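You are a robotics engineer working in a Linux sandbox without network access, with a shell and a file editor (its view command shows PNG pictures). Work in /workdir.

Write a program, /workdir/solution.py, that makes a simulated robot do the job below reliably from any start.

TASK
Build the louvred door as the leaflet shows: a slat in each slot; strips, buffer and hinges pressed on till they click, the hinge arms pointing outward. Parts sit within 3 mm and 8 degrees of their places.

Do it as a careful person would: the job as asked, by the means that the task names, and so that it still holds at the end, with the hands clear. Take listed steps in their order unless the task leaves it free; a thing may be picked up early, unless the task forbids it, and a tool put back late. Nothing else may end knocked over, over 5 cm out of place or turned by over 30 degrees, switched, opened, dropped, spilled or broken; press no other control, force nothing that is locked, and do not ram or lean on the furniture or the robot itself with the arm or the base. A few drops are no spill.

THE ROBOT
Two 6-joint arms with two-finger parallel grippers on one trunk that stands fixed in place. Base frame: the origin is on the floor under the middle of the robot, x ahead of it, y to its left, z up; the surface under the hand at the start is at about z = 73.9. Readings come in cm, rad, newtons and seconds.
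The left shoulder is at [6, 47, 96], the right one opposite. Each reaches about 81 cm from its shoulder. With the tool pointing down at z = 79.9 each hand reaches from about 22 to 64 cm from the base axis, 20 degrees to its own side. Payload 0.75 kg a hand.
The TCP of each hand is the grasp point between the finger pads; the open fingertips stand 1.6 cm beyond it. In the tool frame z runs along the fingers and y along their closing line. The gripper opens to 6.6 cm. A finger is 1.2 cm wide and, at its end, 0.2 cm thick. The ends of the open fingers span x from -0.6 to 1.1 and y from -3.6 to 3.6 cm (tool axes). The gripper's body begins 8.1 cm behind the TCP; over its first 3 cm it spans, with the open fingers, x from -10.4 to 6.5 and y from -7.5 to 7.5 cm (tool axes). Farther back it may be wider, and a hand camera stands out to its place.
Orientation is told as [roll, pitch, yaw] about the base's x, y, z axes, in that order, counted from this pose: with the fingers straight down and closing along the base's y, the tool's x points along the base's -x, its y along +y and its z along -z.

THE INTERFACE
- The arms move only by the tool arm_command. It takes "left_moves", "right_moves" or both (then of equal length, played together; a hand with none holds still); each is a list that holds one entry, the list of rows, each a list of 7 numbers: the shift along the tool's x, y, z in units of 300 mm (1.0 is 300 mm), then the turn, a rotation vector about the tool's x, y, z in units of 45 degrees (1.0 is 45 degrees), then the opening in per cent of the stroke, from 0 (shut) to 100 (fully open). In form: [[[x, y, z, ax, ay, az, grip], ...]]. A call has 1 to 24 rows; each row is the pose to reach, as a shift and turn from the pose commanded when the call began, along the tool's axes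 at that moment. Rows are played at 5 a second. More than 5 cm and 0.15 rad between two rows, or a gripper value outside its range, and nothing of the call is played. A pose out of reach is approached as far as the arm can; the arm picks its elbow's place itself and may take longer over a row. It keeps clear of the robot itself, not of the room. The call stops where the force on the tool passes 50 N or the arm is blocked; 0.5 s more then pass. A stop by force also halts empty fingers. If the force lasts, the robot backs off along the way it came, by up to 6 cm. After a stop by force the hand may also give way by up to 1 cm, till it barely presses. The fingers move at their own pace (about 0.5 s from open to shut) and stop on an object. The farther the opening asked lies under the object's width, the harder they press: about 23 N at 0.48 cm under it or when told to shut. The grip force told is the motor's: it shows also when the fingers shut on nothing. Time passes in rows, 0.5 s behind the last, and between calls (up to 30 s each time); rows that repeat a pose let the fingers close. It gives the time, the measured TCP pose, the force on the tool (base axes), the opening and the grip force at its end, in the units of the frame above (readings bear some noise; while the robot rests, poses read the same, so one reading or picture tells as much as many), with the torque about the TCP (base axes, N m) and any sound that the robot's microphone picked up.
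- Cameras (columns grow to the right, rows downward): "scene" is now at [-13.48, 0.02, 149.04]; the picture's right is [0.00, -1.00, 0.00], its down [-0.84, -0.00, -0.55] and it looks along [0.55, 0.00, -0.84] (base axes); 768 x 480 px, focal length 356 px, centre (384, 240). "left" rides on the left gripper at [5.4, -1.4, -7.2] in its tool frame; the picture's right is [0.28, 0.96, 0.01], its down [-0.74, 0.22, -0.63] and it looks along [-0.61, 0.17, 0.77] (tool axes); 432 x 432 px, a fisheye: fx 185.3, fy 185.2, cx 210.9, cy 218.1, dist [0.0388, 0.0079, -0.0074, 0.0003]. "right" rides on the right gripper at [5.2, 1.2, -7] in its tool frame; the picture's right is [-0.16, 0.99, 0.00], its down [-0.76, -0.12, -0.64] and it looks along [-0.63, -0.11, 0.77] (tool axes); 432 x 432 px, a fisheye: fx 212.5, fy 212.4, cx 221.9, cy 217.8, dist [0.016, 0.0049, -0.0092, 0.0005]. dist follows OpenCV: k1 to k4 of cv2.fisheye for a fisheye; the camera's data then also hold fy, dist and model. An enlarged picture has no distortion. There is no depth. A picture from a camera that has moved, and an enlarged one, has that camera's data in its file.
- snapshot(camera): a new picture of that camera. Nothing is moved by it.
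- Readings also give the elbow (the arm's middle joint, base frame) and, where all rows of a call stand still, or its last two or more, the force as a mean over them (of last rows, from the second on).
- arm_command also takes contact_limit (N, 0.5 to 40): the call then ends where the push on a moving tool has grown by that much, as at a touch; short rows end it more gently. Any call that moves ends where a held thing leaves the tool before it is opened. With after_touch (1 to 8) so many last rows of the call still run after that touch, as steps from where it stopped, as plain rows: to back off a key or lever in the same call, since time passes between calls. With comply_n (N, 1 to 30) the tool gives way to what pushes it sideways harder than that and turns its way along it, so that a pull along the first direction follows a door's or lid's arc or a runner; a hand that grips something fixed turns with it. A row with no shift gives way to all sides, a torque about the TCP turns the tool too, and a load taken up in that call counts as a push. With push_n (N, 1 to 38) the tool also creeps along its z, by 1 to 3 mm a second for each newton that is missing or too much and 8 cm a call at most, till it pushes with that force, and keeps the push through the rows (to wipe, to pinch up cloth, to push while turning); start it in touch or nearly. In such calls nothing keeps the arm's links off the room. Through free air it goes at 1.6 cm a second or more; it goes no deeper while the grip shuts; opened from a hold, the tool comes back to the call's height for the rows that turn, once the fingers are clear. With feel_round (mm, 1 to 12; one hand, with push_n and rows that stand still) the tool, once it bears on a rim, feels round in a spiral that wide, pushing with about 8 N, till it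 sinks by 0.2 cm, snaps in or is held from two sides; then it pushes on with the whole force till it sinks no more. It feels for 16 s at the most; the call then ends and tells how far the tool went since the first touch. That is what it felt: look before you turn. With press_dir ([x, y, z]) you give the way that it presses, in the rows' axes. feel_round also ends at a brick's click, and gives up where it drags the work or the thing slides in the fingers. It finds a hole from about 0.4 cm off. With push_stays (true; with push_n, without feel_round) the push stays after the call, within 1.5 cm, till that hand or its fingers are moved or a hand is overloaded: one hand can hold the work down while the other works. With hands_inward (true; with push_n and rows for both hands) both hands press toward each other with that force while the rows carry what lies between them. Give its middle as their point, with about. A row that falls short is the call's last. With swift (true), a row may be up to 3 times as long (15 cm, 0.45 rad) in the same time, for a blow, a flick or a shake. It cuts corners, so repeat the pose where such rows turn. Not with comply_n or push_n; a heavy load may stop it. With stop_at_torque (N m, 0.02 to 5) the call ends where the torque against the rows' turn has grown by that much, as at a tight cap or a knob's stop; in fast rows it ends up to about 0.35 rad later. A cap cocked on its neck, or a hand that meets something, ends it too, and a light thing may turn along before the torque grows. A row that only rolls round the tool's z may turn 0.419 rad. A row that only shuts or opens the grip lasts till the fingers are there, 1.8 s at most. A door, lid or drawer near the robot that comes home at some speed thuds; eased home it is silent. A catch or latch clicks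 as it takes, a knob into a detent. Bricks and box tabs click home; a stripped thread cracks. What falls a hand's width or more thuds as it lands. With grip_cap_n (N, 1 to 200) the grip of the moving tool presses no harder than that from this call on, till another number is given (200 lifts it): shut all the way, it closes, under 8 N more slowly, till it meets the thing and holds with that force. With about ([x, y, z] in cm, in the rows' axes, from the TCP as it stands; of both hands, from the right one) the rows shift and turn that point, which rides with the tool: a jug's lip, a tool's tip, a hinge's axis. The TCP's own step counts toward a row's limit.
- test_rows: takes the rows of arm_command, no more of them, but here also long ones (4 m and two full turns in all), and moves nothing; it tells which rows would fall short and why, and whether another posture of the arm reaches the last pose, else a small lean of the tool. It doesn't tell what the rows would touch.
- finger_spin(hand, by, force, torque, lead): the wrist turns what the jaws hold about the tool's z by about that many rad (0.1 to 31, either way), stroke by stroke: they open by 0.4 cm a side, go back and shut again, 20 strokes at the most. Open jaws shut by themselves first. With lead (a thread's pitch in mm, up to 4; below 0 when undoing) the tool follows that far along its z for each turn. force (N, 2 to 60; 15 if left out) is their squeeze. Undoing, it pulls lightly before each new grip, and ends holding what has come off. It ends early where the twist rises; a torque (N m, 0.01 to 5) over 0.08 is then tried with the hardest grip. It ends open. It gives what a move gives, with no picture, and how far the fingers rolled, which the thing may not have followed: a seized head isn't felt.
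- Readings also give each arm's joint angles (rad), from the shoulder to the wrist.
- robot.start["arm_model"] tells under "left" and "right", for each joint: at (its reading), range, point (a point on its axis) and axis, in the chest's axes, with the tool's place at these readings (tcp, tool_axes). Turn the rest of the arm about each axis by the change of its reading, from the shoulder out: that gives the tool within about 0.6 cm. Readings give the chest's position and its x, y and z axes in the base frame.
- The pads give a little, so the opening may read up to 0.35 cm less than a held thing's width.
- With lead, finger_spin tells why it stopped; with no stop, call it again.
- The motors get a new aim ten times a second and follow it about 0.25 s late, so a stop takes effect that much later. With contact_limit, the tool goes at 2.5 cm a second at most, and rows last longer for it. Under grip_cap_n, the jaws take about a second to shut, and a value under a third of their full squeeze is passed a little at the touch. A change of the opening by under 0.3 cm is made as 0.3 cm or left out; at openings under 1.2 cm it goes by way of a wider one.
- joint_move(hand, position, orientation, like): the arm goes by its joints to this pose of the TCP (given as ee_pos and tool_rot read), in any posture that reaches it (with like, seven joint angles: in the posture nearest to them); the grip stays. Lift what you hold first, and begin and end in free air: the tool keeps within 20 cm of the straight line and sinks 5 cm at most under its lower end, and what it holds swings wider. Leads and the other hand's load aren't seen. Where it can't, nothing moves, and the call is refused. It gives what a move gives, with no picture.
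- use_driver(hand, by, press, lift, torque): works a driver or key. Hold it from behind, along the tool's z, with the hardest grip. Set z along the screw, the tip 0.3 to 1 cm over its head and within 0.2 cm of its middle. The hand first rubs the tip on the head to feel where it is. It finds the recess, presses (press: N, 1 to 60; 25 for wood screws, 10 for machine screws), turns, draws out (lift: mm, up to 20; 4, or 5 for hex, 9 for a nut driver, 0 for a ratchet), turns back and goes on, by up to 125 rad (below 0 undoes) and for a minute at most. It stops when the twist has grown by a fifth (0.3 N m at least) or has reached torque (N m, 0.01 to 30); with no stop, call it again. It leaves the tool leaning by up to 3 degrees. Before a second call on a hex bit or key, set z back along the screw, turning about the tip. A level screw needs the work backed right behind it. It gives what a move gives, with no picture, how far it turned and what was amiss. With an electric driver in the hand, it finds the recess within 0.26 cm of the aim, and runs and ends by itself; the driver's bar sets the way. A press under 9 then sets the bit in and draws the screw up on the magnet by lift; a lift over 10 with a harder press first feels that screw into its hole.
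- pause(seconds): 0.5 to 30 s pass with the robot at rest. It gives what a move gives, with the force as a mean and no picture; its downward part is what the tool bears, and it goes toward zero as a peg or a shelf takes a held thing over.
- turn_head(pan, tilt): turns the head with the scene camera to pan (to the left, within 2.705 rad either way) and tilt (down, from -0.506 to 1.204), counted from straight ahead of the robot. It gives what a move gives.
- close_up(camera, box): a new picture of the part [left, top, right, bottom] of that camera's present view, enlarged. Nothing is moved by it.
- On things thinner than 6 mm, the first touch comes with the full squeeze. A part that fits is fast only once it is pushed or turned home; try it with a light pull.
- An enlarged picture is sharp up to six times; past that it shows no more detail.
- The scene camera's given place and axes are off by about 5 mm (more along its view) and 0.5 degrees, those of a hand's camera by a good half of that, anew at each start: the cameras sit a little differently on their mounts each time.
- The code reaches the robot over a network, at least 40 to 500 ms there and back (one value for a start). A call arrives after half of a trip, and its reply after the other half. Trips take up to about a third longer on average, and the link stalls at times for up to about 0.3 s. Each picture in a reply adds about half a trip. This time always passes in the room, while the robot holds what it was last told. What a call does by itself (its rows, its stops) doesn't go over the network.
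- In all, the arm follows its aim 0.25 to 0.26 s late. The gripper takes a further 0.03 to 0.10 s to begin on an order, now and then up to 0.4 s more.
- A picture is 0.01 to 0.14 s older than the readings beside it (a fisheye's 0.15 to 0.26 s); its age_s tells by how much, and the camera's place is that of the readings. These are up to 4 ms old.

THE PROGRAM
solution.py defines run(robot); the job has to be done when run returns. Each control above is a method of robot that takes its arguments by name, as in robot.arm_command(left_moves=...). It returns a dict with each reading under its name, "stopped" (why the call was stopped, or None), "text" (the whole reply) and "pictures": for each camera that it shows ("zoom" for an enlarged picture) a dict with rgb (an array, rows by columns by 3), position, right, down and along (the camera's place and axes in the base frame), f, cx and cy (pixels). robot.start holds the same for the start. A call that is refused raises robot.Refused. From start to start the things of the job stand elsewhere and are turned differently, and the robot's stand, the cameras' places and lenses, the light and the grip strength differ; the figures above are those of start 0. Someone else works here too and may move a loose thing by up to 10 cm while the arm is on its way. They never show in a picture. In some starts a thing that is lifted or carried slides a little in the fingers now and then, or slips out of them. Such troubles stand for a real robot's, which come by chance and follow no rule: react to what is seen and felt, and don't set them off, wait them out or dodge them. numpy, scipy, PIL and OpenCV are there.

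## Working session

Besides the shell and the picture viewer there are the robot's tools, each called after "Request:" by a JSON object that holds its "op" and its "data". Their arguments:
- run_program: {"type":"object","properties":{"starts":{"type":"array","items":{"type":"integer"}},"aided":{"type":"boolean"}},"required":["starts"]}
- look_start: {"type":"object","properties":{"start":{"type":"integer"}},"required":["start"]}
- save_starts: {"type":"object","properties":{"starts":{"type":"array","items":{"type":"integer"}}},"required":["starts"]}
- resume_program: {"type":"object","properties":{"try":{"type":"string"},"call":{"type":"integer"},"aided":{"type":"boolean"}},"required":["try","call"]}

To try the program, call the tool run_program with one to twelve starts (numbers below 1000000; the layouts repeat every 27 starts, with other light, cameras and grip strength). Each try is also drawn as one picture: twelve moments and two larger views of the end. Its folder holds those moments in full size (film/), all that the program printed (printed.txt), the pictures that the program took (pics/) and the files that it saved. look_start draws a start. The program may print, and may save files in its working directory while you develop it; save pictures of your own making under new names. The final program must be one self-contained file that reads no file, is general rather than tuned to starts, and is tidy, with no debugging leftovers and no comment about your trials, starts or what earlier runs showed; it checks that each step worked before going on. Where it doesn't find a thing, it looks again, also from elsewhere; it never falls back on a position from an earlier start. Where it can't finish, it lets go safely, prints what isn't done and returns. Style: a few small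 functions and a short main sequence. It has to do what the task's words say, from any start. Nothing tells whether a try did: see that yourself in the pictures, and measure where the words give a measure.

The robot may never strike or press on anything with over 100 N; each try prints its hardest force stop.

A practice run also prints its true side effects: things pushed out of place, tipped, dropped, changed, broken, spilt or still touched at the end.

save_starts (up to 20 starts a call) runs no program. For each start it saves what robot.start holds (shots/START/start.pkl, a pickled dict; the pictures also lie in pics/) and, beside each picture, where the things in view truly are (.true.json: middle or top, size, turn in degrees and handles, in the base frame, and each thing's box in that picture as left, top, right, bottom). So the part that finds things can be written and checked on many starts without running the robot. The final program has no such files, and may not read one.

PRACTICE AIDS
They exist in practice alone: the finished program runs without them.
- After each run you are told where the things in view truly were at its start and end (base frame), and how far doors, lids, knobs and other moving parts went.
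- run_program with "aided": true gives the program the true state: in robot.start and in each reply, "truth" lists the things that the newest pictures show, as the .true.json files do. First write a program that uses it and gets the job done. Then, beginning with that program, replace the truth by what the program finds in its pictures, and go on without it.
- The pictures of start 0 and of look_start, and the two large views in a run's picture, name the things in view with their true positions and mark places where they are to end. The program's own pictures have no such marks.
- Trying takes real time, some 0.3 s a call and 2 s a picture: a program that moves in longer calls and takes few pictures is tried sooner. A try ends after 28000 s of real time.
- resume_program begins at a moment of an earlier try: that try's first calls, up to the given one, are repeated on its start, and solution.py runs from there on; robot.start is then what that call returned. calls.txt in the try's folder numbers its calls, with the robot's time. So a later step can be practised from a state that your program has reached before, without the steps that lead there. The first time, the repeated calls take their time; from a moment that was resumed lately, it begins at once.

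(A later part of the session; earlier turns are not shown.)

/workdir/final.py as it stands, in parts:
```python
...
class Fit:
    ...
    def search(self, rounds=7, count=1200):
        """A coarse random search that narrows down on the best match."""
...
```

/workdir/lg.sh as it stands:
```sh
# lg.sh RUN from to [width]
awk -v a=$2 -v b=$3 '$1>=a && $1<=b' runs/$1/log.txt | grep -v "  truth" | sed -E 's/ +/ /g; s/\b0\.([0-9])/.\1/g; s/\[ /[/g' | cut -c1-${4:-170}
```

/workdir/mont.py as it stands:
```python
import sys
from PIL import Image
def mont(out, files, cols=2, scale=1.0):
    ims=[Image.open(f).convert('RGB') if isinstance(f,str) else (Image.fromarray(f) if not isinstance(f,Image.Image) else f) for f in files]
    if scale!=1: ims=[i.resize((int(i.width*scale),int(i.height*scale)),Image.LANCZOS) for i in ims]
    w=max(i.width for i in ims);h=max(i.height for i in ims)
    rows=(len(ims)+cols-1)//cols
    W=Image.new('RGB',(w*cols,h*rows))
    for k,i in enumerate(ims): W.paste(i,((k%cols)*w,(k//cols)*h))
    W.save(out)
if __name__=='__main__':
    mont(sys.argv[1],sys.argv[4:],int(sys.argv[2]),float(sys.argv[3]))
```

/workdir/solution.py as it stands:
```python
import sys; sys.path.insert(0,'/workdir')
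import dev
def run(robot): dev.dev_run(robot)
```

Request:
{"op": "run_program", "data": {"starts": [162,163,164,165,166,167,168,169,170,171], "aided": true}}

```text
start 162: the program ran to its end; ended at 1963 s after 1029 calls; force stops 0; side effects: none; picture: runs/037_start162/film.png
truly, at the start (base frame, cm): door frame middle [45.3, -2.9, 76.2], turned -101.0 degrees; louvre slat middle [59.4, 41.8, 76.4], turned 0.0 degrees; louvre slat middle [58.7, 38.8, 76.4], turned 0.0 degrees; louvre slat middle [58.0, 35.8, 76.4], turned 0.0 degrees; louvre slat middle [57.3, 32.8, 76.4], turned 0.0 degrees; louvre slat middle [56.6, 29.8, 76.4], turned 0.0 degrees; louvre slat middle [56.0, 26.7, 76.4], turned 0.0 degrees; louvre slat middle [55.3, 23.7, 76.4], turned 0.0 degrees; louvre slat middle [54.6, 20.7, 76.4], turned 0.0 degrees; cover strip middle [39.6, -25.6, 74.7], turned -4.0 degrees; cover strip middle [60.8, -25.3, 74.7], turned -90.0 degrees; door hinge middle [48.9, -43.7, 75.3], turned 121.0 degrees; door hinge middle [33.1, -43.4, 76.0], turned 67.0 degrees; door buffer middle [40.3, -43.3, 74.7], turned -177.0 degrees; hinge holder middle [42.4, -34.7, 74.8], turned -97.0 degrees; slat rack middle [57.0, 31.3, 74.9], turned -103.0 degrees
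truly, at the end (base frame, cm): door frame middle [45.6, -2.7, 76.2], turned -102.0 degrees; louvre slat middle [48.0, 7.8, 75.8], turned -102.0 degrees; louvre slat middle [47.2, 4.8, 75.8], turned 78.0 degrees; louvre slat middle [46.6, 1.8, 75.8], turned 78.0 degrees; louvre slat middle [46.0, -1.3, 75.8], turned 78.0 degrees; louvre slat middle [45.2, -4.3, 75.8], turned 78.0 degrees; louvre slat middle [44.7, -7.3, 75.8], turned 78.0 degrees; louvre slat middle [43.9, -10.3, 75.8], turned 78.0 degrees; louvre slat middle [43.2, -13.4, 75.8], turned 78.0 degrees; cover strip middle [37.8, -1.0, 78.3], turned 78.0 degrees; cover strip middle [53.5, -4.5, 78.3], turned -102.0 degrees; door hinge middle [60.0, 5.2, 78.4], turned -102.0 degrees; door hinge middle [55.4, -16.0, 78.4], turned -103.0 degrees; door buffer middle [35.3, -0.5, 77.8], turned -153.0 degrees; corner post middle [37.6, 80.3, 82.2], turned -96.0 degrees; plinth clip middle [40.4, -73.9, 76.1], turned -95.0 degrees
The door is built.
real 1962 cpu 189

start 163: the program ran to its end; ended at 3335 s after 1476 calls; force stops 0; side effects: none; picture: runs/037_start163/film.png
truly, at the start (base frame, cm): door frame middle [39.7, 12.3, 76.3], turned 0.0 degrees; louvre slat middle [37.9, 53.0, 76.5], turned 100.0 degrees; louvre slat middle [38.4, 50.1, 76.5], turned 100.0 degrees; louvre slat middle [38.9, 47.2, 76.5], turned 100.0 degrees; louvre slat middle [39.5, 44.3, 76.5], turned 100.0 degrees; louvre slat middle [40.0, 41.4, 76.5], turned 100.0 degrees; louvre slat middle [40.5, 38.4, 76.5], turned 100.0 degrees; louvre slat middle [41.0, 35.5, 76.5], turned 100.0 degrees; louvre slat middle [41.5, 32.6, 76.5], turned 100.0 degrees; cover strip middle [43.2, -12.5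, 74.9], turned 0.0 degrees; cover strip middle [41.2, -34.8, 74.9], turned -178.0 degrees; door hinge middle [70.3, -20.5, 76.2], turned -125.0 degrees; door hinge middle [50.4, -5.0, 75.5], turned -57.0 degrees; door buffer middle [35.4, -3.2, 74.9], turned 112.0 degrees; slat rack middle [39.7, 42.8, 75.1], turned -80.0 degrees; hinge holder middle [40.9, -28.7, 75.0], turned -87.0 degrees
truly, at the end (base frame, cm): door frame middle [36.6, 15.2, 76.3], turned 17.0 degrees; louvre slat middle [26.7, 12.1, 75.9], turned 17.0 degrees; louvre slat middle [29.5, 13.0, 75.9], turned 17.0 degrees; louvre slat middle [32.4, 13.9, 75.9], turned 17.0 degrees; louvre slat middle [35.2, 14.8, 75.9], turned 17.0 degrees; louvre slat middle [38.0, 15.7, 75.9], turned 17.0 degrees; louvre slat middle [40.8, 16.6, 75.9], turned 17.0 degrees; louvre slat middle [43.7, 17.4, 75.9], turned 17.0 degrees; louvre slat middle [46.5, 18.2, 75.9], turned 17.0 degrees; cover strip middle [38.9, 7.8, 78.3], turned 18.0 degrees; cover strip middle [34.3, 22.5, 78.3], turned -162.0 degrees; door hinge middle [23.2, 23.3, 78.4], turned 17.0 degrees; door hinge middle [19.4, 30.0, 76.2], turned -1.0 degrees; door buffer middle [35.4, -3.2, 74.9], turned 112.0 degrees; cupboard top middle [38.1, 70.5, 77.5], turned 171.0 degrees; slat rack middle [39.7, 42.8, 75.1], turned -80.0 degrees
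779 F hinge is not where it should be
889 F frame is not where it should be
962 F frame is not where it should be
1052 F thing is in the left hand's way
1126 F hinge is not where it should be
1151 F hinge is not between the right fingers
1177 F hinge is not where it should be
1223 F left arm stopped: stopped in row 6 (left
Stopped: a hinge is nowhere to be seen.
Not done: 1 x hinge, 1 x buffer
real 3812 cpu 1209

start 164: the program ran to its end; ended at 1590 s after 1081 calls; force stops 0; side effects: none; picture: runs/037_start164/film.png
truly, at the start (base frame, cm): door frame middle [44.5, -3.1, 77.3], turned -87.0 degrees; louvre slat middle [31.9, 42.9, 77.5], turned 122.0 degrees; louvre slat middle [33.6, 40.1, 77.5], turned 122.0 degrees; louvre slat middle [35.3, 37.4, 77.5], turned 122.0 degrees; louvre slat middle [37.0, 34.7, 77.5], turned 122.0 degrees; louvre slat middle [38.7, 32.0, 77.5], turned 122.0 degrees; louvre slat middle [40.4, 29.3, 77.5], turned 122.0 degrees; louvre slat middle [42.1, 26.5, 77.5], turned 122.0 degrees; louvre slat middle [43.8, 23.8, 77.5], turned 122.0 degrees; cover strip middle [47.5, -26.1, 75.8], turned 0.0 degrees; cover strip middle [45.9, -45.7, 75.8], turned -1.0 degrees; door hinge middle [69.5, -34.6, 77.1], turned -86.0 degrees; door hinge middle [50.6, -30.6, 76.4], turned -96.0 degrees; door buffer middle [33.8, -30.8, 75.7], turned 35.0 degrees; slat rack middle [37.9, 33.3, 76.0], turned -58.0 degrees; hinge holder middle [46.8, -37.3, 75.8], turned -86.0 degrees
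truly, at the end (base frame, cm): door frame middle [44.6, -3.0, 77.3], turned -87.0 degrees; louvre slat middle [44.0, 8.2, 76.8], turned 93.0 degrees; louvre slat middle [44.1, 5.0, 76.8], turned 93.0 degrees; louvre slat middle [44.4, 1.8, 76.8], turned 93.0 degrees; louvre slat middle [44.5, -1.4, 76.8], turned 93.0 degrees; louvre slat middle [44.7, -4.7, 76.8], turned 93.0 degrees; louvre slat middle [44.9, -7.9, 76.8], turned 93.0 degrees; louvre slat middle [45.0, -11.1, 76.8], turned 93.0 degrees; louvre slat middle [45.2, -14.3, 76.8], turned 93.0 degrees; cover strip middle [36.3, -3.5, 79.4], turned 93.0 degrees; cover strip middle [53.0, -2.6, 79.4], turned -87.0 degrees; door hinge middle [58.0, -13.5, 79.6], turned -87.0 degrees; door hinge middle [56.8, 8.9, 79.6], turned -87.0 degrees; door buffer middle [33.6, -3.6, 78.9], turned -127.0 degrees; corner post middle [29.9, 75.6, 82.2], turned -73.0 degrees; cupboard top middle [38.3, 61.1, 78.2], turned -173.0 degrees
The door is built.
real 1721 cpu 191

start 165: the program ran to its end; ended at 1764 s after 1043 calls; force stops 0; side effects: none; picture: runs/037_start165/film.png
truly, at the start (base frame, cm): door frame middle [38.6, 0.6, 77.0], turned -16.0 degrees; louvre slat middle [36.1, 35.6, 77.2], turned 81.0 degrees; louvre slat middle [37.4, 33.1, 77.2], turned 81.0 degrees; louvre slat middle [38.7, 30.6, 77.2], turned 81.0 degrees; louvre slat middle [39.9, 28.1, 77.2], turned 81.0 degrees; louvre slat middle [41.2, 25.6, 77.2], turned 81.0 degrees; louvre slat middle [42.4, 23.1, 77.2], turned 81.0 degrees; louvre slat middle [43.7, 20.5, 77.2], turned 81.0 degrees; louvre slat middle [45.0, 18.0, 77.2], turned 81.0 degrees; cover strip middle [32.3, -19.9, 75.7], turned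 -10.0 degrees; cover strip middle [32.1, -27.4, 75.7], turned -21.0 degrees; door hinge middle [39.4, -45.4, 76.9], turned -50.0 degrees; door hinge middle [49.0, -40.9, 76.9], turned -166.0 degrees; door buffer middle [35.7, -15.2, 75.7], turned -98.0 degrees; hinge holder middle [29.0, -37.2, 75.7], turned -99.0 degrees; slat rack middle [40.5, 26.8, 75.9], turned -63.0 degrees
truly, at the end (base frame, cm): door frame middle [39.0, 0.9, 77.0], turned -14.0 degrees; louvre slat middle [29.4, 3.2, 76.6], turned -14.0 degrees; louvre slat middle [32.2, 2.5, 76.6], turned -14.0 degrees; louvre slat middle [34.9, 1.9, 76.6], turned 166.0 degrees; louvre slat middle [37.6, 1.1, 76.6], turned 166.0 degrees; louvre slat middle [40.4, 0.6, 76.6], turned 166.0 degrees; louvre slat middle [43.1, -0.2, 76.6], turned 166.0 degrees; louvre slat middle [45.8, -0.9, 76.6], turned 166.0 degrees; louvre slat middle [48.5, -1.5, 76.6], turned 166.0 degrees; cover strip middle [37.2, -6.2, 78.9], turned 166.0 degrees; cover strip middle [40.7, 8.0, 78.9], turned -14.0 degrees; door hinge middle [51.2, 9.4, 79.0], turned -14.0 degrees; door hinge middle [32.1, 14.1, 79.0], turned -13.0 degrees; door buffer middle [36.7, -8.5, 78.5], turned -77.0 degrees; hinge holder middle [29.0, -37.2, 75.7], turned -99.0 degrees; plinth clip middle [27.4, -74.3, 77.0], turned -99.0 degrees
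The door is built.
real 1900 cpu 197

start 166: the program ran to its end; ended at 1443 s after 846 calls; force stops 0; side effects: none; picture: runs/037_start166/film.png
truly, at the start (base frame, cm): door frame middle [41.4, -1.5, 77.1], turned 7.0 degrees; louvre slat middle [23.5, 42.1, 77.3], turned 101.0 degrees; louvre slat middle [25.4, 40.0, 77.3], turned 101.0 degrees; louvre slat middle [27.4, 37.8, 77.3], turned 101.0 degrees; louvre slat middle [29.3, 35.7, 77.3], turned 101.0 degrees; louvre slat middle [31.3, 33.5, 77.3], turned 101.0 degrees; louvre slat middle [33.2, 31.4, 77.3], turned 101.0 degrees; louvre slat middle [35.2, 29.2, 77.3], turned 101.0 degrees; louvre slat middle [37.1, 27.1, 77.3], turned 101.0 degrees; cover strip middle [43.3, -21.1, 75.7], turned 12.0 degrees; cover strip middle [45.1, -28.9, 75.7], turned -172.0 degrees; door hinge middle [64.9, -23.2, 76.9], turned -87.0 degrees; door hinge middle [40.2, -46.4, 76.9], turned 109.0 degrees; door buffer middle [67.6, -38.5, 75.7], turned -22.0 degrees; hinge holder middle [46.8, -36.2, 75.8], turned -79.0 degrees; plinth clip middle [58.4, -71.4, 77.1], turned -79.0 degrees
truly, at the end (base frame, cm): door frame middle [39.5, 2.5, 77.1], turned 24.0 degrees; louvre slat middle [30.2, -1.5, 76.7], turned 24.0 degrees; louvre slat middle [32.9, -0.4, 76.7], turned 24.0 degrees; louvre slat middle [35.5, 0.8, 76.7], turned 24.0 degrees; louvre slat middle [38.2, 1.9, 76.7], turned 24.0 degrees; louvre slat middle [40.9, 3.1, 76.7], turned 24.0 degrees; louvre slat middle [43.5, 4.2, 76.7], turned 24.0 degrees; louvre slat middle [46.2, 5.4, 76.7], turned 24.0 degrees; louvre slat middle [48.9, 6.6, 76.7], turned 24.0 degrees; cover strip middle [42.5, -4.4, 79.0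], turned -156.0 degrees; cover strip middle [36.5, 9.4, 79.0], turned 24.0 degrees; door hinge middle [25.6, 9.1, 79.2], turned 23.0 degrees; door hinge middle [44.2, 17.2, 79.2], turned 23.0 degrees; door buffer middle [43.5, -6.6, 78.6], turned -105.0 degrees; board rest middle [29.7, 61.0, 75.6], turned -93.0 degrees; cupboard top middle [32.9, 66.6, 78.1], turned -180.0 degrees
The door is built.
real 1525 cpu 172

start 167: the program ran to its end; ended at 1624 s after 1032 calls; force stops 1, the hardest at 50 N; side effects: none; picture: runs/037_start167/film.png
truly, at the start (base frame, cm): door frame middle [41.3, 8.8, 76.3], turned -175.0 degrees; louvre slat middle [45.5, 56.3, 76.5], turned 105.0 degrees; louvre slat middle [46.3, 53.5, 76.5], turned 105.0 degrees; louvre slat middle [47.0, 50.8, 76.5], turned 105.0 degrees; louvre slat middle [47.7, 48.1, 76.5], turned 105.0 degrees; louvre slat middle [48.5, 45.4, 76.5], turned 105.0 degrees; louvre slat middle [49.2, 42.6, 76.5], turned 105.0 degrees; louvre slat middle [49.9, 39.9, 76.5], turned 105.0 degrees; louvre slat middle [50.7, 37.2, 76.5], turned 105.0 degrees; cover strip middle [53.9, -9.9, 75.0], turned -174.0 degrees; cover strip middle [49.8, -14.9, 75.0], turned 4.0 degrees; door hinge middle [49.2, -23.0, 76.7], turned -86.0 degrees; door hinge middle [51.0, -31.9, 76.2], turned 137.0 degrees; door buffer middle [66.7, -22.6, 75.0], turned 30.0 degrees; hinge holder middle [44.9, -23.4, 75.0], turned -86.0 degrees; slat rack middle [48.1, 46.7, 75.2], turned -75.0 degrees
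truly, at the end (base frame, cm): door frame middle [43.7, 8.0, 76.3], turned -177.0 degrees; louvre slat middle [53.6, 8.6, 75.9], turned -177.0 degrees; louvre slat middle [50.8, 8.4, 75.9], turned -177.0 degrees; louvre slat middle [47.9, 8.3, 75.9], turned -177.0 degrees; louvre slat middle [45.1, 8.1, 75.9], turned -177.0 degrees; louvre slat middle [42.3, 7.9, 75.9], turned -177.0 degrees; louvre slat middle [39.5, 7.8, 75.9], turned -177.0 degrees; louvre slat middle [36.6, 7.7, 75.9], turned -177.0 degrees; louvre slat middle [33.8, 7.6, 75.9], turned -177.0 degrees; cover strip middle [43.4, 15.3, 78.2], turned 3.0 degrees; cover strip middle [44.1, 0.7, 78.2], turned 3.0 degrees; door hinge middle [54.1, -2.8, 78.3], turned -177.0 degrees; door hinge middle [34.4, -3.7, 78.3], turned -177.0 degrees; door buffer middle [43.3, 17.7, 77.8], turned 86.0 degrees; cupboard top middle [32.4, 76.2, 77.5], turned -171.0 degrees; board rest middle [34.4, 75.2, 74.9], turned -81.0 degrees
The door is built.
real 1772 cpu 216

start 168: the program ran to its end; ended at 1597 s after 1012 calls; force stops 0; side effects: none; picture: runs/037_start168/film.png
truly, at the start (base frame, cm): door frame middle [38.4, -6.8, 76.6], turned -80.0 degrees; louvre slat middle [37.8, 40.9, 76.8], turned 101.0 degrees; louvre slat middle [38.4, 37.8, 76.8], turned 101.0 degrees; louvre slat middle [39.0, 34.7, 76.8], turned 101.0 degrees; louvre slat middle [39.6, 31.6, 76.8], turned 101.0 degrees; louvre slat middle [40.3, 28.5, 76.8], turned 101.0 degrees; louvre slat middle [40.9, 25.4, 76.8], turned 101.0 degrees; louvre slat middle [41.5, 22.3, 76.8], turned 101.0 degrees; louvre slat middle [42.1, 19.1, 76.8], turned 101.0 degrees; cover strip middle [50.4, -27.2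, 75.2], turned 10.0 degrees; cover strip middle [50.6, -48.6, 75.2], turned 11.0 degrees; door hinge middle [64.7, -34.6, 75.7], turned 4.0 degrees; door hinge middle [66.8, -29.3, 76.5], turned 77.0 degrees; door buffer middle [53.3, -32.9, 75.1], turned -57.0 degrees; hinge holder middle [48.7, -41.7, 75.2], turned -78.0 degrees; slat rack middle [39.9, 30.0, 75.4], turned -79.0 degrees
truly, at the end (base frame, cm): door frame middle [38.5, -6.7, 76.6], turned -80.0 degrees; louvre slat middle [36.5, 4.1, 76.2], turned 100.0 degrees; louvre slat middle [37.0, 1.0, 76.2], turned 100.0 degrees; louvre slat middle [37.7, -2.1, 76.2], turned 100.0 degrees; louvre slat middle [38.3, -5.2, 76.2], turned 100.0 degrees; louvre slat middle [38.7, -8.4, 76.2], turned 100.0 degrees; louvre slat middle [39.3, -11.5, 76.2], turned 100.0 degrees; louvre slat middle [39.9, -14.6, 76.2], turned 100.0 degrees; louvre slat middle [40.5, -17.7, 76.2], turned 100.0 degrees; cover strip middle [30.4, -8.2, 78.8], turned 100.0 degrees; cover strip middle [46.6, -5.3, 78.8], turned -80.0 degrees; door hinge middle [52.9, -15.5, 78.9], turned -80.0 degrees; door hinge middle [49.0, 6.4, 78.9], turned -80.0 degrees; door buffer middle [27.8, -8.6, 78.3], turned -72.0 degrees; corner post middle [19.5, 71.1, 81.5], turned -66.0 degrees; cupboard top middle [24.9, 59.4, 77.5], turned -165.0 degrees
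The door is built.
real 1686 cpu 166

start 169: the program ran to its end; ended at 1890 s after 1114 calls; force stops 1, the hardest at 50 N; side effects: none; picture: runs/037_start169/film.png
truly, at the start (base frame, cm): door frame middle [38.5, 1.7, 76.7], turned -101.0 degrees; louvre slat middle [53.5, 44.4, 76.9], turned -178.0 degrees; louvre slat middle [52.6, 41.5, 76.9], turned -177.0 degrees; louvre slat middle [53.8, 38.8, 76.9], turned -178.0 degrees; louvre slat middle [54.0, 35.9, 76.9], turned -178.0 degrees; louvre slat middle [54.1, 33.1, 76.9], turned -178.0 degrees; louvre slat middle [54.2, 30.3, 76.9], turned -178.0 degrees; louvre slat middle [54.4, 27.5, 76.9], turned -178.0 degrees; louvre slat middle [54.5, 24.7, 76.9], turned -178.0 degrees; cover strip middle [53.5, -16.5, 75.4], turned -88.0 degrees; cover strip middle [36.9, -20.3, 75.4], turned 13.0 degrees; door hinge middle [30.1, -46.8, 76.5], turned 150.0 degrees; door hinge middle [39.7, -44.7, 76.5], turned -59.0 degrees; door buffer middle [22.5, -30.3, 75.4], turned 90.0 degrees; hinge holder middle [37.1, -31.7, 75.4], turned -62.0 degrees; slat rack middle [54.0, 34.5, 75.6], turned -87.0 degrees
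truly, at the end (base frame, cm): door frame middle [35.5, 6.4, 76.7], turned -101.0 degrees; louvre slat middle [37.4, 16.1, 76.3], turned -101.0 degrees; louvre slat middle [36.8, 13.3, 76.3], turned -101.0 degrees; louvre slat middle [36.2, 10.6, 76.3], turned -101.0 degrees; louvre slat middle [35.8, 7.8, 76.3], turned -101.0 degrees; louvre slat middle [35.2, 5.0, 76.3], turned -101.0 degrees; louvre slat middle [34.8, 2.2, 76.3], turned 79.0 degrees; louvre slat middle [34.2, -0.5, 76.3], turned 79.0 degrees; louvre slat middle [33.6, -3.3, 76.3], turned 79.0 degrees; cover strip middle [42.7, 5.1, 78.6], turned -100.0 degrees; cover strip middle [28.3, 7.8, 78.6], turned 80.0 degrees; door hinge middle [48.3, 14.1, 78.7], turned -100.0 degrees; door hinge middle [44.7, -5.3, 78.7], turned -101.0 degrees; door buffer middle [26.0, 8.2, 78.2], turned 145.0 degrees; plinth clip middle [34.8, -73.3, 76.8], turned -98.0 degrees; cupboard top middle [47.4, 67.3, 77.8], turned 156.0 degrees
102 F frame is not where it should be
The door is built.
real 2069 cpu 210

start 170: the program ran to its end; ended at 1989 s after 1082 calls; force stops 0; side effects: none; picture: runs/037_start170/film.png
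truly, at the start (base frame, cm): door frame middle [41.6, -1.0, 76.3], turned -91.0 degrees; louvre slat middle [54.0, 43.2, 76.5], turned -164.0 degrees; louvre slat middle [54.8, 40.4, 76.5], turned -164.0 degrees; louvre slat middle [55.5, 37.7, 76.5], turned -164.0 degrees; louvre slat middle [56.2, 35.0, 76.5], turned -164.0 degrees; louvre slat middle [57.0, 32.3, 76.5], turned -164.0 degrees; louvre slat middle [56.3, 29.2, 76.5], turned -165.0 degrees; louvre slat middle [58.5, 26.9, 76.5], turned -164.0 degrees; louvre slat middle [59.2, 24.2, 76.5], turned -164.0 degrees; cover strip middle [60.2, -19.3, 75.0], turned -87.0 degrees; cover strip middle [42.0, -28.6, 75.0], turned 178.0 degrees; door hinge middle [46.9, -42.3, 76.0], turned 44.0 degrees; door hinge middle [42.9, -43.2, 75.6], turned -85.0 degrees; door buffer middle [52.2, -24.6, 75.0], turned -154.0 degrees; slat rack middle [56.6, 33.7, 75.2], turned -75.0 degrees
truly, at the end (base frame, cm): door frame middle [42.0, -1.0, 76.3], turned -91.0 degrees; louvre slat middle [42.1, 8.8, 75.9], turned 89.0 degrees; louvre slat middle [42.2, 6.0, 75.9], turned 89.0 degrees; louvre slat middle [42.1, 3.2, 75.9], turned 89.0 degrees; louvre slat middle [42.0, 0.4, 75.9], turned 89.0 degrees; louvre slat middle [42.0, -2.4, 75.9], turned 89.0 degrees; louvre slat middle [41.9, -5.2, 75.9], turned 89.0 degrees; louvre slat middle [41.9, -8.0, 75.9], turned 89.0 degrees; louvre slat middle [41.9, -10.8, 75.9], turned 89.0 degrees; cover strip middle [34.7, -0.9, 78.2], turned -91.0 degrees; cover strip middle [49.3, -1.1, 78.2], turned 89.0 degrees; door hinge middle [53.1, -11.0, 78.3], turned -92.0 degrees; door hinge middle [53.3, 8.7, 78.3], turned -91.0 degrees; door buffer middle [32.4, -0.8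, 77.7], turned 144.0 degrees; plinth clip middle [39.7, -73.7, 76.3], turned -97.0 degrees; hinge holder middle [44.3, -37.9, 75.0], turned -90.0 degrees
The door is built.
real 2137 cpu 386

start 171: the program ran to its end; ended at 2027 s after 1142 calls; force stops 0; side effects: none; picture: runs/037_start171/film.png
truly, at the start (base frame, cm): door frame middle [47.0, -8.0, 76.9], turned -92.0 degrees; louvre slat middle [52.6, 39.2, 77.1], turned 114.0 degrees; louvre slat middle [51.7, 36.2, 77.1], turned 114.0 degrees; louvre slat middle [50.7, 33.2, 77.1], turned 114.0 degrees; louvre slat middle [49.8, 30.2, 77.1], turned 114.0 degrees; louvre slat middle [48.9, 27.2, 77.1], turned 114.0 degrees; louvre slat middle [48.0, 24.2, 77.1], turned 114.0 degrees; louvre slat middle [47.1, 21.2, 77.1], turned 114.0 degrees; louvre slat middle [46.1, 18.2, 77.1], turned 114.0 degrees; cover strip middle [48.4, -31.1, 75.4], turned 6.0 degrees; cover strip middle [55.1, -35.9, 75.4], turned 2.0 degrees; door hinge middle [59.9, -51.4, 76.0], turned -89.0 degrees; door hinge middle [39.6, -52.2, 76.7], turned 19.0 degrees; door buffer middle [48.8, -53.2, 75.4], turned -118.0 degrees; slat rack middle [49.4, 28.7, 75.6], turned -107.0 degrees; hinge holder middle [49.0, -44.2, 75.5], turned -92.0 degrees
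truly, at the end (base frame, cm): door frame middle [47.1, -8.2, 76.9], turned -92.0 degrees; louvre slat middle [47.4, 2.8, 76.5], turned 88.0 degrees; louvre slat middle [47.3, -0.4, 76.5], turned 88.0 degrees; louvre slat middle [47.3, -3.5, 76.5], turned 88.0 degrees; louvre slat middle [47.1, -6.7, 76.5], turned 88.0 degrees; louvre slat middle [46.9, -9.8, 76.5], turned 88.0 degrees; louvre slat middle [47.0, -12.9, 76.5], turned 88.0 degrees; louvre slat middle [46.7, -16.1, 76.5], turned 88.0 degrees; louvre slat middle [46.7, -19.2, 76.5], turned 88.0 degrees; cover strip middle [38.9, -7.9, 79.0], turned -92.0 degrees; cover strip middle [55.3, -8.5, 79.0], turned 88.0 degrees; door hinge middle [60.0, 2.4, 79.1], turned -92.0 degrees; door hinge middle [59.2, -19.6, 79.1], turned -91.0 degrees; door buffer middle [36.3, -7.8, 78.5], turned -57.0 degrees; corner post middle [40.0, 75.3, 82.1], turned -88.0 degrees; corner post middle [45.9, 75.5, 82.1], turned -88.0 degrees
The door is built.
real 2039 cpu 194
```

```bash
cd /workdir && cp final.py solution.py; sh lg.sh 037_start163 640 1240 150 | grep -v "truth\|err \|rel \|find \|frame \[" | cut -c1-150 | head -110
```

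```text
 643 look hover [.7, .71] 38/80 209/282 61/71 w50 | 76/109 241/300 187/217 w70 like .7 [-.04 -0. .05 -.01 -0. .01] [-0. .01 0. 0. 0. 0. ]
 643 misfit 1.95 .19 [.066 .046 1.862 .005 .014 -.007]
 655 look in [.54, .54] 39/80 142/288 56/68 w50 | 53/73 242/291 178/217 w72 like .48 [-0. .02 -.53 -.01 .05 .01] [-.04 .01 -.01 -0. -0. 0. ]
 655 misfit .2 .08 [.001 .057 .104 .005 .012 .004]
 655 press 7.6 5.49 False [0. 0. 0.]
 656 TEXT ['heard: snap'] ['heard']
 656 press 15.96 11.85 True [.02 .092 -.153]
 657 eased [-2.8, .0, 9.8] [.023 .07 -.166]
 659 ===== hinge 10
 671 pick right w1.5 at [0. 0. 2.2] z[0. .9 -.5] x[-0. -.5 -.9] 6.83 0 [0. 0. 0.]
 676 look pick [.74] 132/170 102/146 w70 like .88 [.03 -.02 -.03 -.01 -.01 0. ]
 681 closed 1.48 1.5
 685 look lifted [.71] 90/121 39/58 w67 like .47 [.17 .01 -.01 .02 -.01 0. ]
 685 bring inf 5.65 0
 685 swap w1.5 at [0. 2.6 2.2] z[0. -.3 -1. ] x[-0. -1. .3]
 693 look meet [.62, .62] 88/153 79/121 128/200 w58 like .76 [-.07 -0. .06 -.01 0. -0. ]
 697 closed 1.48 1.5
 704 look taken [.61, .61] 110/181 91/139 114/193 w58 like .96 [.02 -.01 -.02 -0. -0. -.01]
 705 bring 1.11 8.26 -1
 706 witness 85 3.8
 715 look hover [.64] 104/173 116/186 106/146 w60 | 87/107 145/183 46/61 w74 like .73 [-.06 .01 .08 .01 -.08 -0. ] [-.03 -.01 .01 -0. 0. 0. ]
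 715 misfit 2.55 .19 [.092 .065 2.188 .079 -.006 .001]
 722 look hover [.61, .62] 101/173 109/183 108/154 w59 | 86/107 145/181 50/67 w75 like .84 [.02 .01 .05 .01 -.01 -0. ] [-0. 0. .01 -0. 0. 0. ]
 722 misfit 1.6 .17 [-.004 .156 1.561 .009 -.003 .006]
 732 look in [.66] 117/181 91/151 97/132 w61 | 82/105 153/195 50/71 w70 like .77 [.04 0. -.07 -.01 .12 .01] [.23 -.2 .02 -0. 0. .01]
 732 misfit 1.15 .5 [.085 -.295 .97 -.137 -.003 -.034]
 739 look hover [.64] 109/181 120/186 105/150 w60 | 88/103 157/191 47/61 w76 like .84 [-.01 0. -0. -0. -0. -0. ] [.03 -.03 0. 0. -0. 0. ]
 739 misfit 2.7 .11 [.099 -.017 2.698 -0. -.001 .004]
 746 look hover [.66] 112/181 126/187 104/149 w62 | 82/99 152/186 39/55 w70 like .84 [-0. .01 .01 -0. 0. 0. ] [-0. -.01 0. 0. -0. -0. ]
 746 misfit 1.82 .09 [-.053 .06 1.821 -.002 0. 0. ]
 757 look in [.61, .61] 110/181 92/149 84/139 w57 | 73/91 149/178 35/52 w69 like .84 [-0. 0. .01 0. -.01 -0. ] [.04 -.04 -.01 0. -0. 0. ]
 757 misfit .21 .07 [.065 -.024 .203 .002 -0. -.001]
 757 press 7.6 8.0 False [0. 0. 0.]
 758 press 15.96 10.45 False [-.112 .091 -.135]
 759 press 22.8 16.37 False [-.124 .134 -.201]
 760 press 27.74 24.71 False [-.144 .194 -.3 ]
 761 press 31.54 28.83 False [-.199 .286 -.361]
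 762 press 34.96 30.55 False [-.185 .292 -.358]
 763 press 38.0 31.88 False [-.244 .328 -.424]
 765 eased [.9, .3, 12.2] [-.222 .388 -.52 ]
 767 push left [0. 0. -1.] -9.43
 771 witness 34 3.46
 779 look seated [.4] 42/123 82/181 8/27 w36 | 115/143 167/223 25/33 w70 like .48 [.01 .1 -.03 -0. .01 .01] [-.04 .08 .01 -0. 0. 0. ]
 779 FAILED the hinge is not where it should be
 791 witness 85 4.73
 794 witness 224 7.93
 802 look seated [.24] 33/169 53/178 39/181 w22 | 84/129 124/147 81/111 w65 like .56 [-.03 -.02 -.13 0. 0. .01] [-.01 -0. .03 0. -0. 0. ]
 823 pick right w1.5 at [0. 0. 2.2] z[0. .7 -.7] x[-0. .7 .7] 12.85 12 [.235 -.103 -.217]
 828 look pick [.72] 111/151 0/0 w70 like .51 [-.03 -.1 .01 .01 0. .01]
 833 closed 1.51 1.5
 837 look lifted [.65, .67] 95/140 0/0 w61 like .51 [.03 0. 0. .01 -.02 -.02]
 837 bring inf 6.18 0
 837 swap w1.5 at [0. 2.6 2.2] z[0. -.5 -.9] x[-0. .9 -.5]
 846 look meet [.66] 115/187 92/140 126/179 w61 like .85 [0. .04 -.1 0. .03 -0. ]
 850 closed 1.48 1.5
 857 look taken [.61, .6] 74/148 128/198 97/148 w51 like .79 [-.03 -.02 -.02 -.01 -.01 -.01]
 858 bring 1.35 8.21 -1
 859 witness 115 3.47
 868 look hover [.62, .63] 68/120 126/210 119/165 w57 | 187/249 123/156 114/155 w71 like .85 [-.06 -.03 .05 0. -.02 .01] [.01 0. -.02 -0. -0. -0. ]
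 868 misfit 3.95 1.22 [-.101 -.985 3.697 -.184 -.004 -.016]
 875 look hover [.39, .63] 69/127 103/153 115/174 w55 | 163/204 120/156 107/147 w72 like .88 [.01 -.01 -.03 -.01 -.01 0. ] [.01 .01 -0. -0. -0. -0. ]
 875 misfit 4.56 1.68 [-.115 -.957 3.767 -.529 -.001 -.003]
 889 look in [.37, .61] 90/147 75/109 45/88 w53 | 77/231 45/160 30/100 w31 like .9 [-.05 .02 .09 .01 -0. -0. ] [-.34 -.23 -.04 -0. 0. .01]
 889 FAILED the frame is not where it should be
 902 bring inf 8.49 8
 902 swap w2.5 at [0. 0. -.7] z[0. 0. 1.] x[-0. 1. 0.]
 911 look meet [.67] 99/148 96/132 66/110 w61 like .87 [.06 -0. -.13 -.01 -.03 -.01]
 915 closed 2.44 2.5
 922 look taken [.63, .63] 116/185 79/123 84/132 w60 like .9 [.03 .02 .07 .01 .02 -.01]
 924 bring inf 4.17 -1
 924 swap w1.5 at [0. 1.3 2.2] z[0. .3 -1. ] x[-0. 1. .3]
 932 look meet [.66] 108/169 76/122 85/113 w61 like .9 [-.02 .02 .05 .01 0. 0. ]
 936 closed 1.48 1.5
 943 look taken [.66, .64] 66/115 90/129 95/135 w58 like .9 [.1 -.04 .06 .01 -.01 -.01]
 944 bring .5 8.37 -1
 946 witness 24 4.1
 955 look hover [.62, .62] 66/117 123/194 52/74 w57 | 115/214 176/259 5/18 w46 like .82 [-.01 .01 -.03 0. .03 -.01] [-.5 .1 -0. -0. -0. .03]
 955 misfit 2.67 1.24 [1.1 .062 2.596 .014 -.009 -.033]
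 962 look hover [.61] 70/116 96/156 34/54 w60 | 107/221 156/250 4/20 w39 like .71 [.01 -.01 -.04 .03 .01 .01] [-.46 .21 .01 -0. 0. .04]
 962 FAILED the frame is not where it should be
 980 pick left w1.5 at [0. 1.3 2.2] z[0. -0. -1.] x[-0. 1. -0.] 2.13 0 [0. 0. 0.]
 985 look pick [.5] 93/175 101/210 w49 like .63 [.4 .11 -.15 0. .04 -.04]
 990 closed 1.51 1.5
 994 look lifted [.67] 85/132 112/158 w65 like .88 [-.21 -.02 .06 .03 .01 -.01]
 994 bring 12.75 8.28 12
 994 swap w2.5 at [0. 0. -.7] z[0. 0. 1.] x[-0. -1. 0.]
1004 look meet [.65, .67] 70/130 93/120 108/150 w55 like .9 [.08 -.05 .03 .01 -0. -0. ]
1008 closed 2.44 2.5
1015 look taken [.65, .65] 100/182 81/110 106/147 w56 like .9 [.05 .04 .09 0. 0. -0. ]
1017 bring inf 4.13 -1
1017 swap w1.5 at [0. 0. 2.2] z[0. -0. -1.] x[-0. 1. -0.]
1026 look meet [.61, .6] 104/181 75/109 65/110 w58 like .9 [-0. 0. .01 -.01 .01 0. ]
1030 closed 1.48 1.5
1037 look taken [.62, .63] 86/162 93/121 70/113 w54 like .9 [-.1 -0. .11 .01 .02 -0. ]
1039 bring .5 8.23 -1
1041 witness 28 3.95
1050 look hover [.63, .63] 114/165 104/178 53/83 w59 | 185/224 181/229 47/63 w75 like .83 [-0. -.02 .07 .01 .07 -.01] [.01 -0. .01 -0. -0. -0. ]
1050 misfit 3.79 .55 [-.147 -.36 3.519 .057 .021 .014]
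1052 FAILED something is in the left hand's way
1064 bring 12.62 8.24 16
1064 swap w1.5 at [0. 3.8 2.2] z[0. -.3 1. ] x[-0. -1. -.3]
1073 look meet [.64] 108/176 86/133 95/146 w60 like .83 [.04 -.03 -.41 -.01 .18 -0. ]
1077 closed 1.48 1.5
1084 look taken [.63] 111/185 77/121 100/150 w60 like .9 [-.03 -.01 .14 -.01 .02 0. ]
1086 bring inf 4.09 -1
1086 swap w1.5 at [0. 0. 2.2] z[0. 0. -1.] x[-0. -1. -0.]
1094 look meet [.64, .64] 132/196 85/121 83/149 w56 like .65 [-.36 .02 -.09 .01 .04 0. ]
1098 closed 1.48 1.5
1105 look taken [.63] 112/182 85/122 93/154 w61 like .9 [.04 -.04 .05 -0. 0. .01]
1108 bring 2.99 8.28 -1
```

```bash
cd /workdir && R=runs/037_start163; sed -n '/^ 757/,/^ 828/p' $R/log.txt | grep -v "press" | cut -c1-420 | sed "s/('e slat'[^)]*), //g" | cut -c1-260; ls $R | grep "f07[5-9]\|f08[0-7]" | tr '\n' ' '; python mont.py a.png 1 0.42 $R/f0757_in.jpg $R/f0779_seated.jpg $R/f0802_seated.jpg
```

```text
 757 look in [0.61, 0.61] 110/181 92/149 84/139 w57 | 73/91 149/178 35/52 w69 like 0.84 [-0.    0.    0.01  0.   -0.01 -0.  ] [ 0.04 -0.04 -0.01  0.   -0.    0.  ]
 757    misfit 0.21 0.07 [ 0.065 -0.024  0.203  0.002 -0.    -0.001]
 765    eased [0.9, 0.3, 12.2] [-0.222  0.388 -0.52 ]
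 767 push left [ 0.  0. -1.] -9.43
 771 witness 34 3.46
 779 look seated [0.4] 42/123 82/181 8/27 w36 | 115/143 167/223 25/33 w70 like 0.48 [ 0.01  0.1  -0.03 -0.    0.01  0.01] [-0.04  0.08  0.01 -0.    0.    0.  ]
 779 FAILED the hinge is not where it should be
 779    truth [(' frame', [41.3, 14.6, 76.3], 13.0, 0), (' strip', [43.0, 7.1, 78.3
 791 frame [0.38, 0.41, 0.42, 0.59, 0.64] 0.98 [41.241 14.452 77.555  0.     0.     0.218]
 791 find racked slat 0 ['8', '7', '6']
 791 find hinge 4 ['*71', '36', '34', '34', '34', '34', '33'] [ 68.6 -19.8  75.3]
 791 find buffer 3 ['*73', '46', '34', '30', '29', '27'] [35.6 -3.2 75. ]
 791 find holder 1 ['*78', '59', '58', '56'] [ 40.6 -28.7  75. ]
 791 witness 85 4.73
 794 witness 224 7.93
 802 look seated [0.24] 33/169 53/178 39/181 w22 | 84/129 124/147 81/111 w65 like 0.56 [-0.03 -0.02 -0.13  0.    0.    0.01] [-0.01 -0.    0.03  0.   -0.    0.  ]
 814 find hinge 1 ['42', '38', '29', '27']
 823 find hinge 1 ['*69', '49', '45', '30'] [ 68.7 -19.8  75.3]
 823 pick right w1.5 at [0.  0.  2.2] z[ 0.   0.7 -0.7] x[-0.   0.7  0.7] 12.85 12 [ 0.235 -0.103 -0.217]
 828 look pick [0.72] 111/151 0/0 w70 like 0.51 [-0.03 -0.1   0.01  0.01  0.    0.01]
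f0757_in.jpg f0779_seated.jpg f0791_survey.jpg f0802_seated.jpg f0814_about.jpg f0823_about.jpg f0828_pick.jpg f0837_lifted.jpg f0846_meet.jpg f0857_taken.jpg f0868_hover.jpg f0875_hover.jpg 
```

View /workdir/a.png

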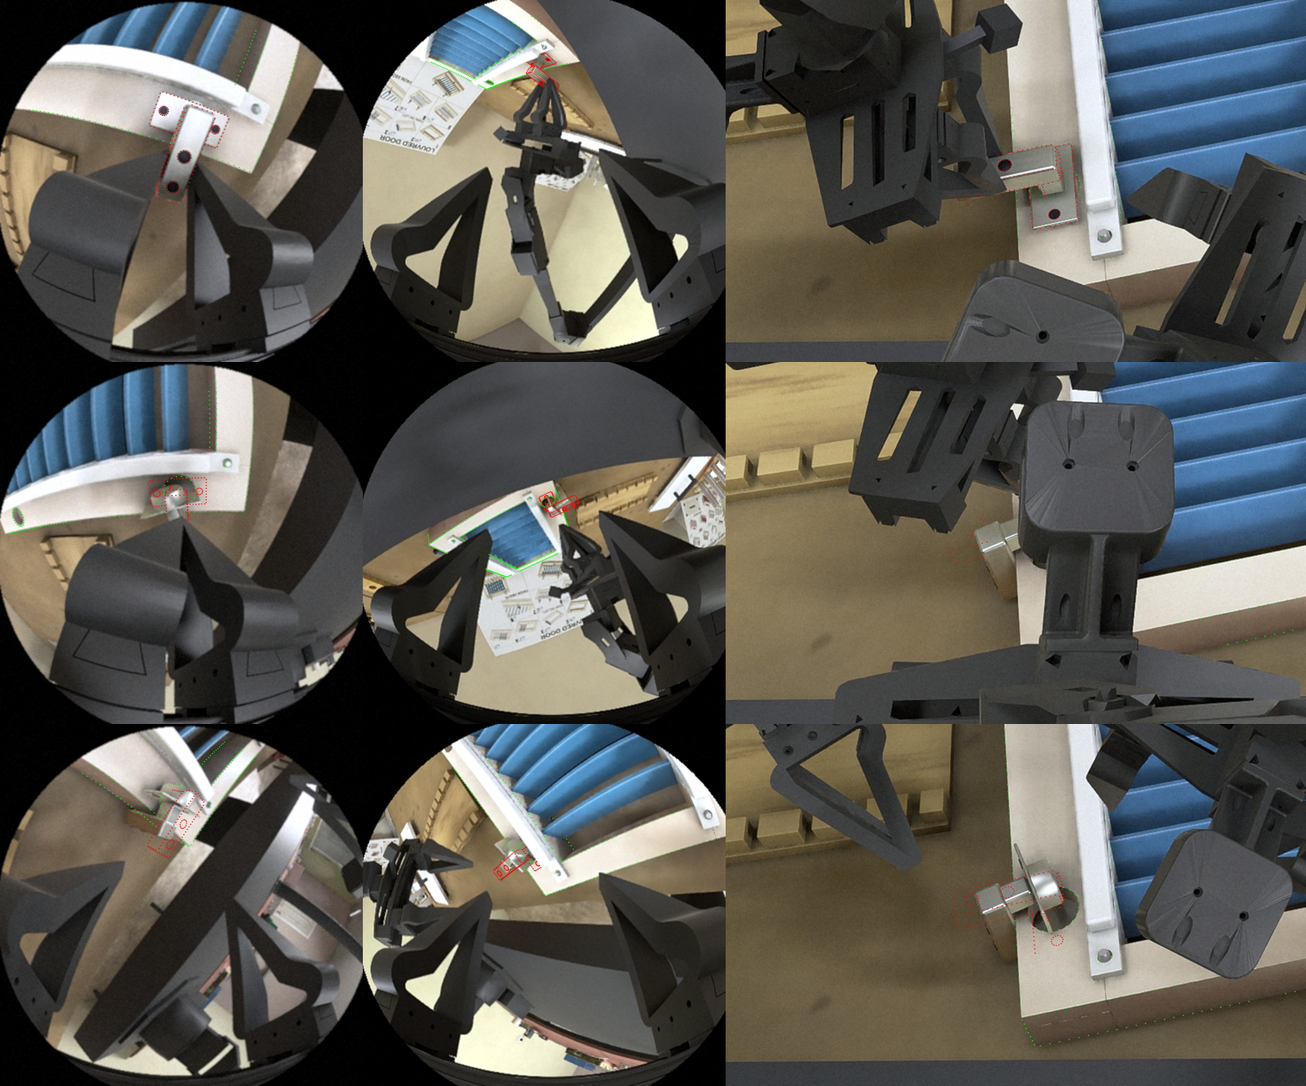

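```bash
cd /workdir && cat > t68.py <<'E'
"""in-grip presses by grasp"""
import glob,re,collections,numpy as np
rows=collections.defaultdict(list)
for f in sorted(glob.glob('runs/02[78]_*/log.txt')+glob.glob('runs/03*/log.txt')):
    name=g=None; P=[]
    for l in open(f):
        if m:=re.search(r'===== (\w+)',l): name=m[1]
        if m:=re.search(r'(pick \w+|swap) w([\d.]+) at \[(.*?)\] z\[(.*?)\]',l): g=(float(m[2]),np.array(m[3].split(),float),np.array(m[4].split(),float))
        if ' push ' in l: g='push'
        if m:=re.search(r'   press ([\d.]+) ([\d.]+) (\w+) \[(.*)\]',l): P.append((float(m[1]),m[3]=='True',np.array(m[4].split(),float),l.split()[0]))
        elif P and 'TEXT' not in l:
            key=(name,'push') if g=='push' else (name,round(g[0]),round(abs(g[1][1])/1.3)*1.3 if name=='hinge' else round(abs(g[1][1])/2.7))
            rows[key].append((P[-1][1],P[-2][0] if len(P)>1 else 0,P[-1][2][2],f[5:8]+'/'+f.split('start')[1].split('/')[0]+':'+P[-1][3])); P=[]
for k in sorted(rows,key=str):
    R=rows[k]; ok=[r for r in R if r[0]]
    print(k,'%d/%d'%(len(ok),len(R)),'F',sorted(collections.Counter(round(r[1]) for r in ok).items()),'dz',np.round(np.quantile([r[2] for r in ok] or [0],[0,.5]),2),[(r[3],float(r[2])) for r in R if not r[0]][:7])
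E
python t68.py
```

```text
('buffer', 'push') 3/4 F [(25, 2), (31, 1)] dz [-0.18 -0.16] [('031/30:1671', -0.172)]
('buffer', 2, 0) 53/61 F [(8, 17), (16, 19), (23, 12), (28, 5)] dz [-0.64 -0.16] [('027/11:862', 78.253), ('027/18:815', 78.082), ('027/18:835', 78.729), ('027/18:852', 78.731), ('028/28:1124', -0.025), ('028/39:1076', -0.619), ('033/41:885', -0.744)]
('buffer', 2, 1) 1/1 F [(16, 1)] dz [-0.21 -0.21] []
('buffer', 6, 1) 1/1 F [(8, 1)] dz [-0.09 -0.09] []
('hinge', 'push') 3/4 F [(18, 1), (25, 2)] dz [-0.27 -0.26] [('031/38:1090', -0.807)]
('hinge', 1, 0.0) 5/5 F [(8, 1), (16, 2), (23, 2)] dz [-0.52 -0.29] []
('hinge', 1, 2.6) 2/2 F [(23, 2)] dz [-0.12 -0.11] []
('hinge', 2, 0.0) 95/97 F [(0, 1), (8, 43), (16, 19), (23, 27), (28, 4), (31, 1)] dz [-1.56 -0.19] [('028/28:864', 0.0), ('028/33:881', -1.864)]
('hinge', 2, 1.3) 8/8 F [(8, 2), (16, 5), (23, 1)] dz [-0.28 -0.18] []
('hinge', 2, 2.6) 7/11 F [(8, 2), (22, 1), (23, 3), (28, 1)] dz [-0.7  -0.22] [('027/16:808', 80.266), ('033/96:778', -3.35), ('034/112:825', -0.496), ('037/163:763', -0.424)]
('hinge', 2, 5.2) 1/1 F [(23, 1)] dz [-0.4 -0.4] []
('hinge', 5, 1.3) 3/3 F [(23, 2), (28, 1)] dz [-0.3  -0.25] []
('hinge', 6, 2.6) 1/2 F [(16, 1)] dz [-0.31 -0.31] [('028/33:962', -1.341)]
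('strip', 'push') 0/2 F [] dz [0. 0.] [('031/38:886', -0.841), ('032/42:686', -0.742)]
('strip', 1, 0) 37/37 F [(0, 1), (8, 16), (16, 9), (23, 8), (28, 3)] dz [-0.62 -0.22] []
('strip', 1, 1) 14/15 F [(8, 6), (16, 2), (23, 4), (28, 2)] dz [-0.48 -0.16] [('032/42:810', -0.206)]
('strip', 1, 2) 1/1 F [(23, 1)] dz [-0.57 -0.57] []
('strip', 2, 0) 44/45 F [(8, 17), (16, 14), (23, 6), (28, 6), (32, 1)] dz [-0.6  -0.23] [('027/13:626', 80.788)]
('strip', 2, 1) 10/10 F [(8, 1), (16, 4), (23, 5)] dz [-0.54 -0.22] []
('strip', 2, 2) 1/2 F [(23, 1)] dz [-0.5 -0.5] [('031/27:950', -0.03)]
```

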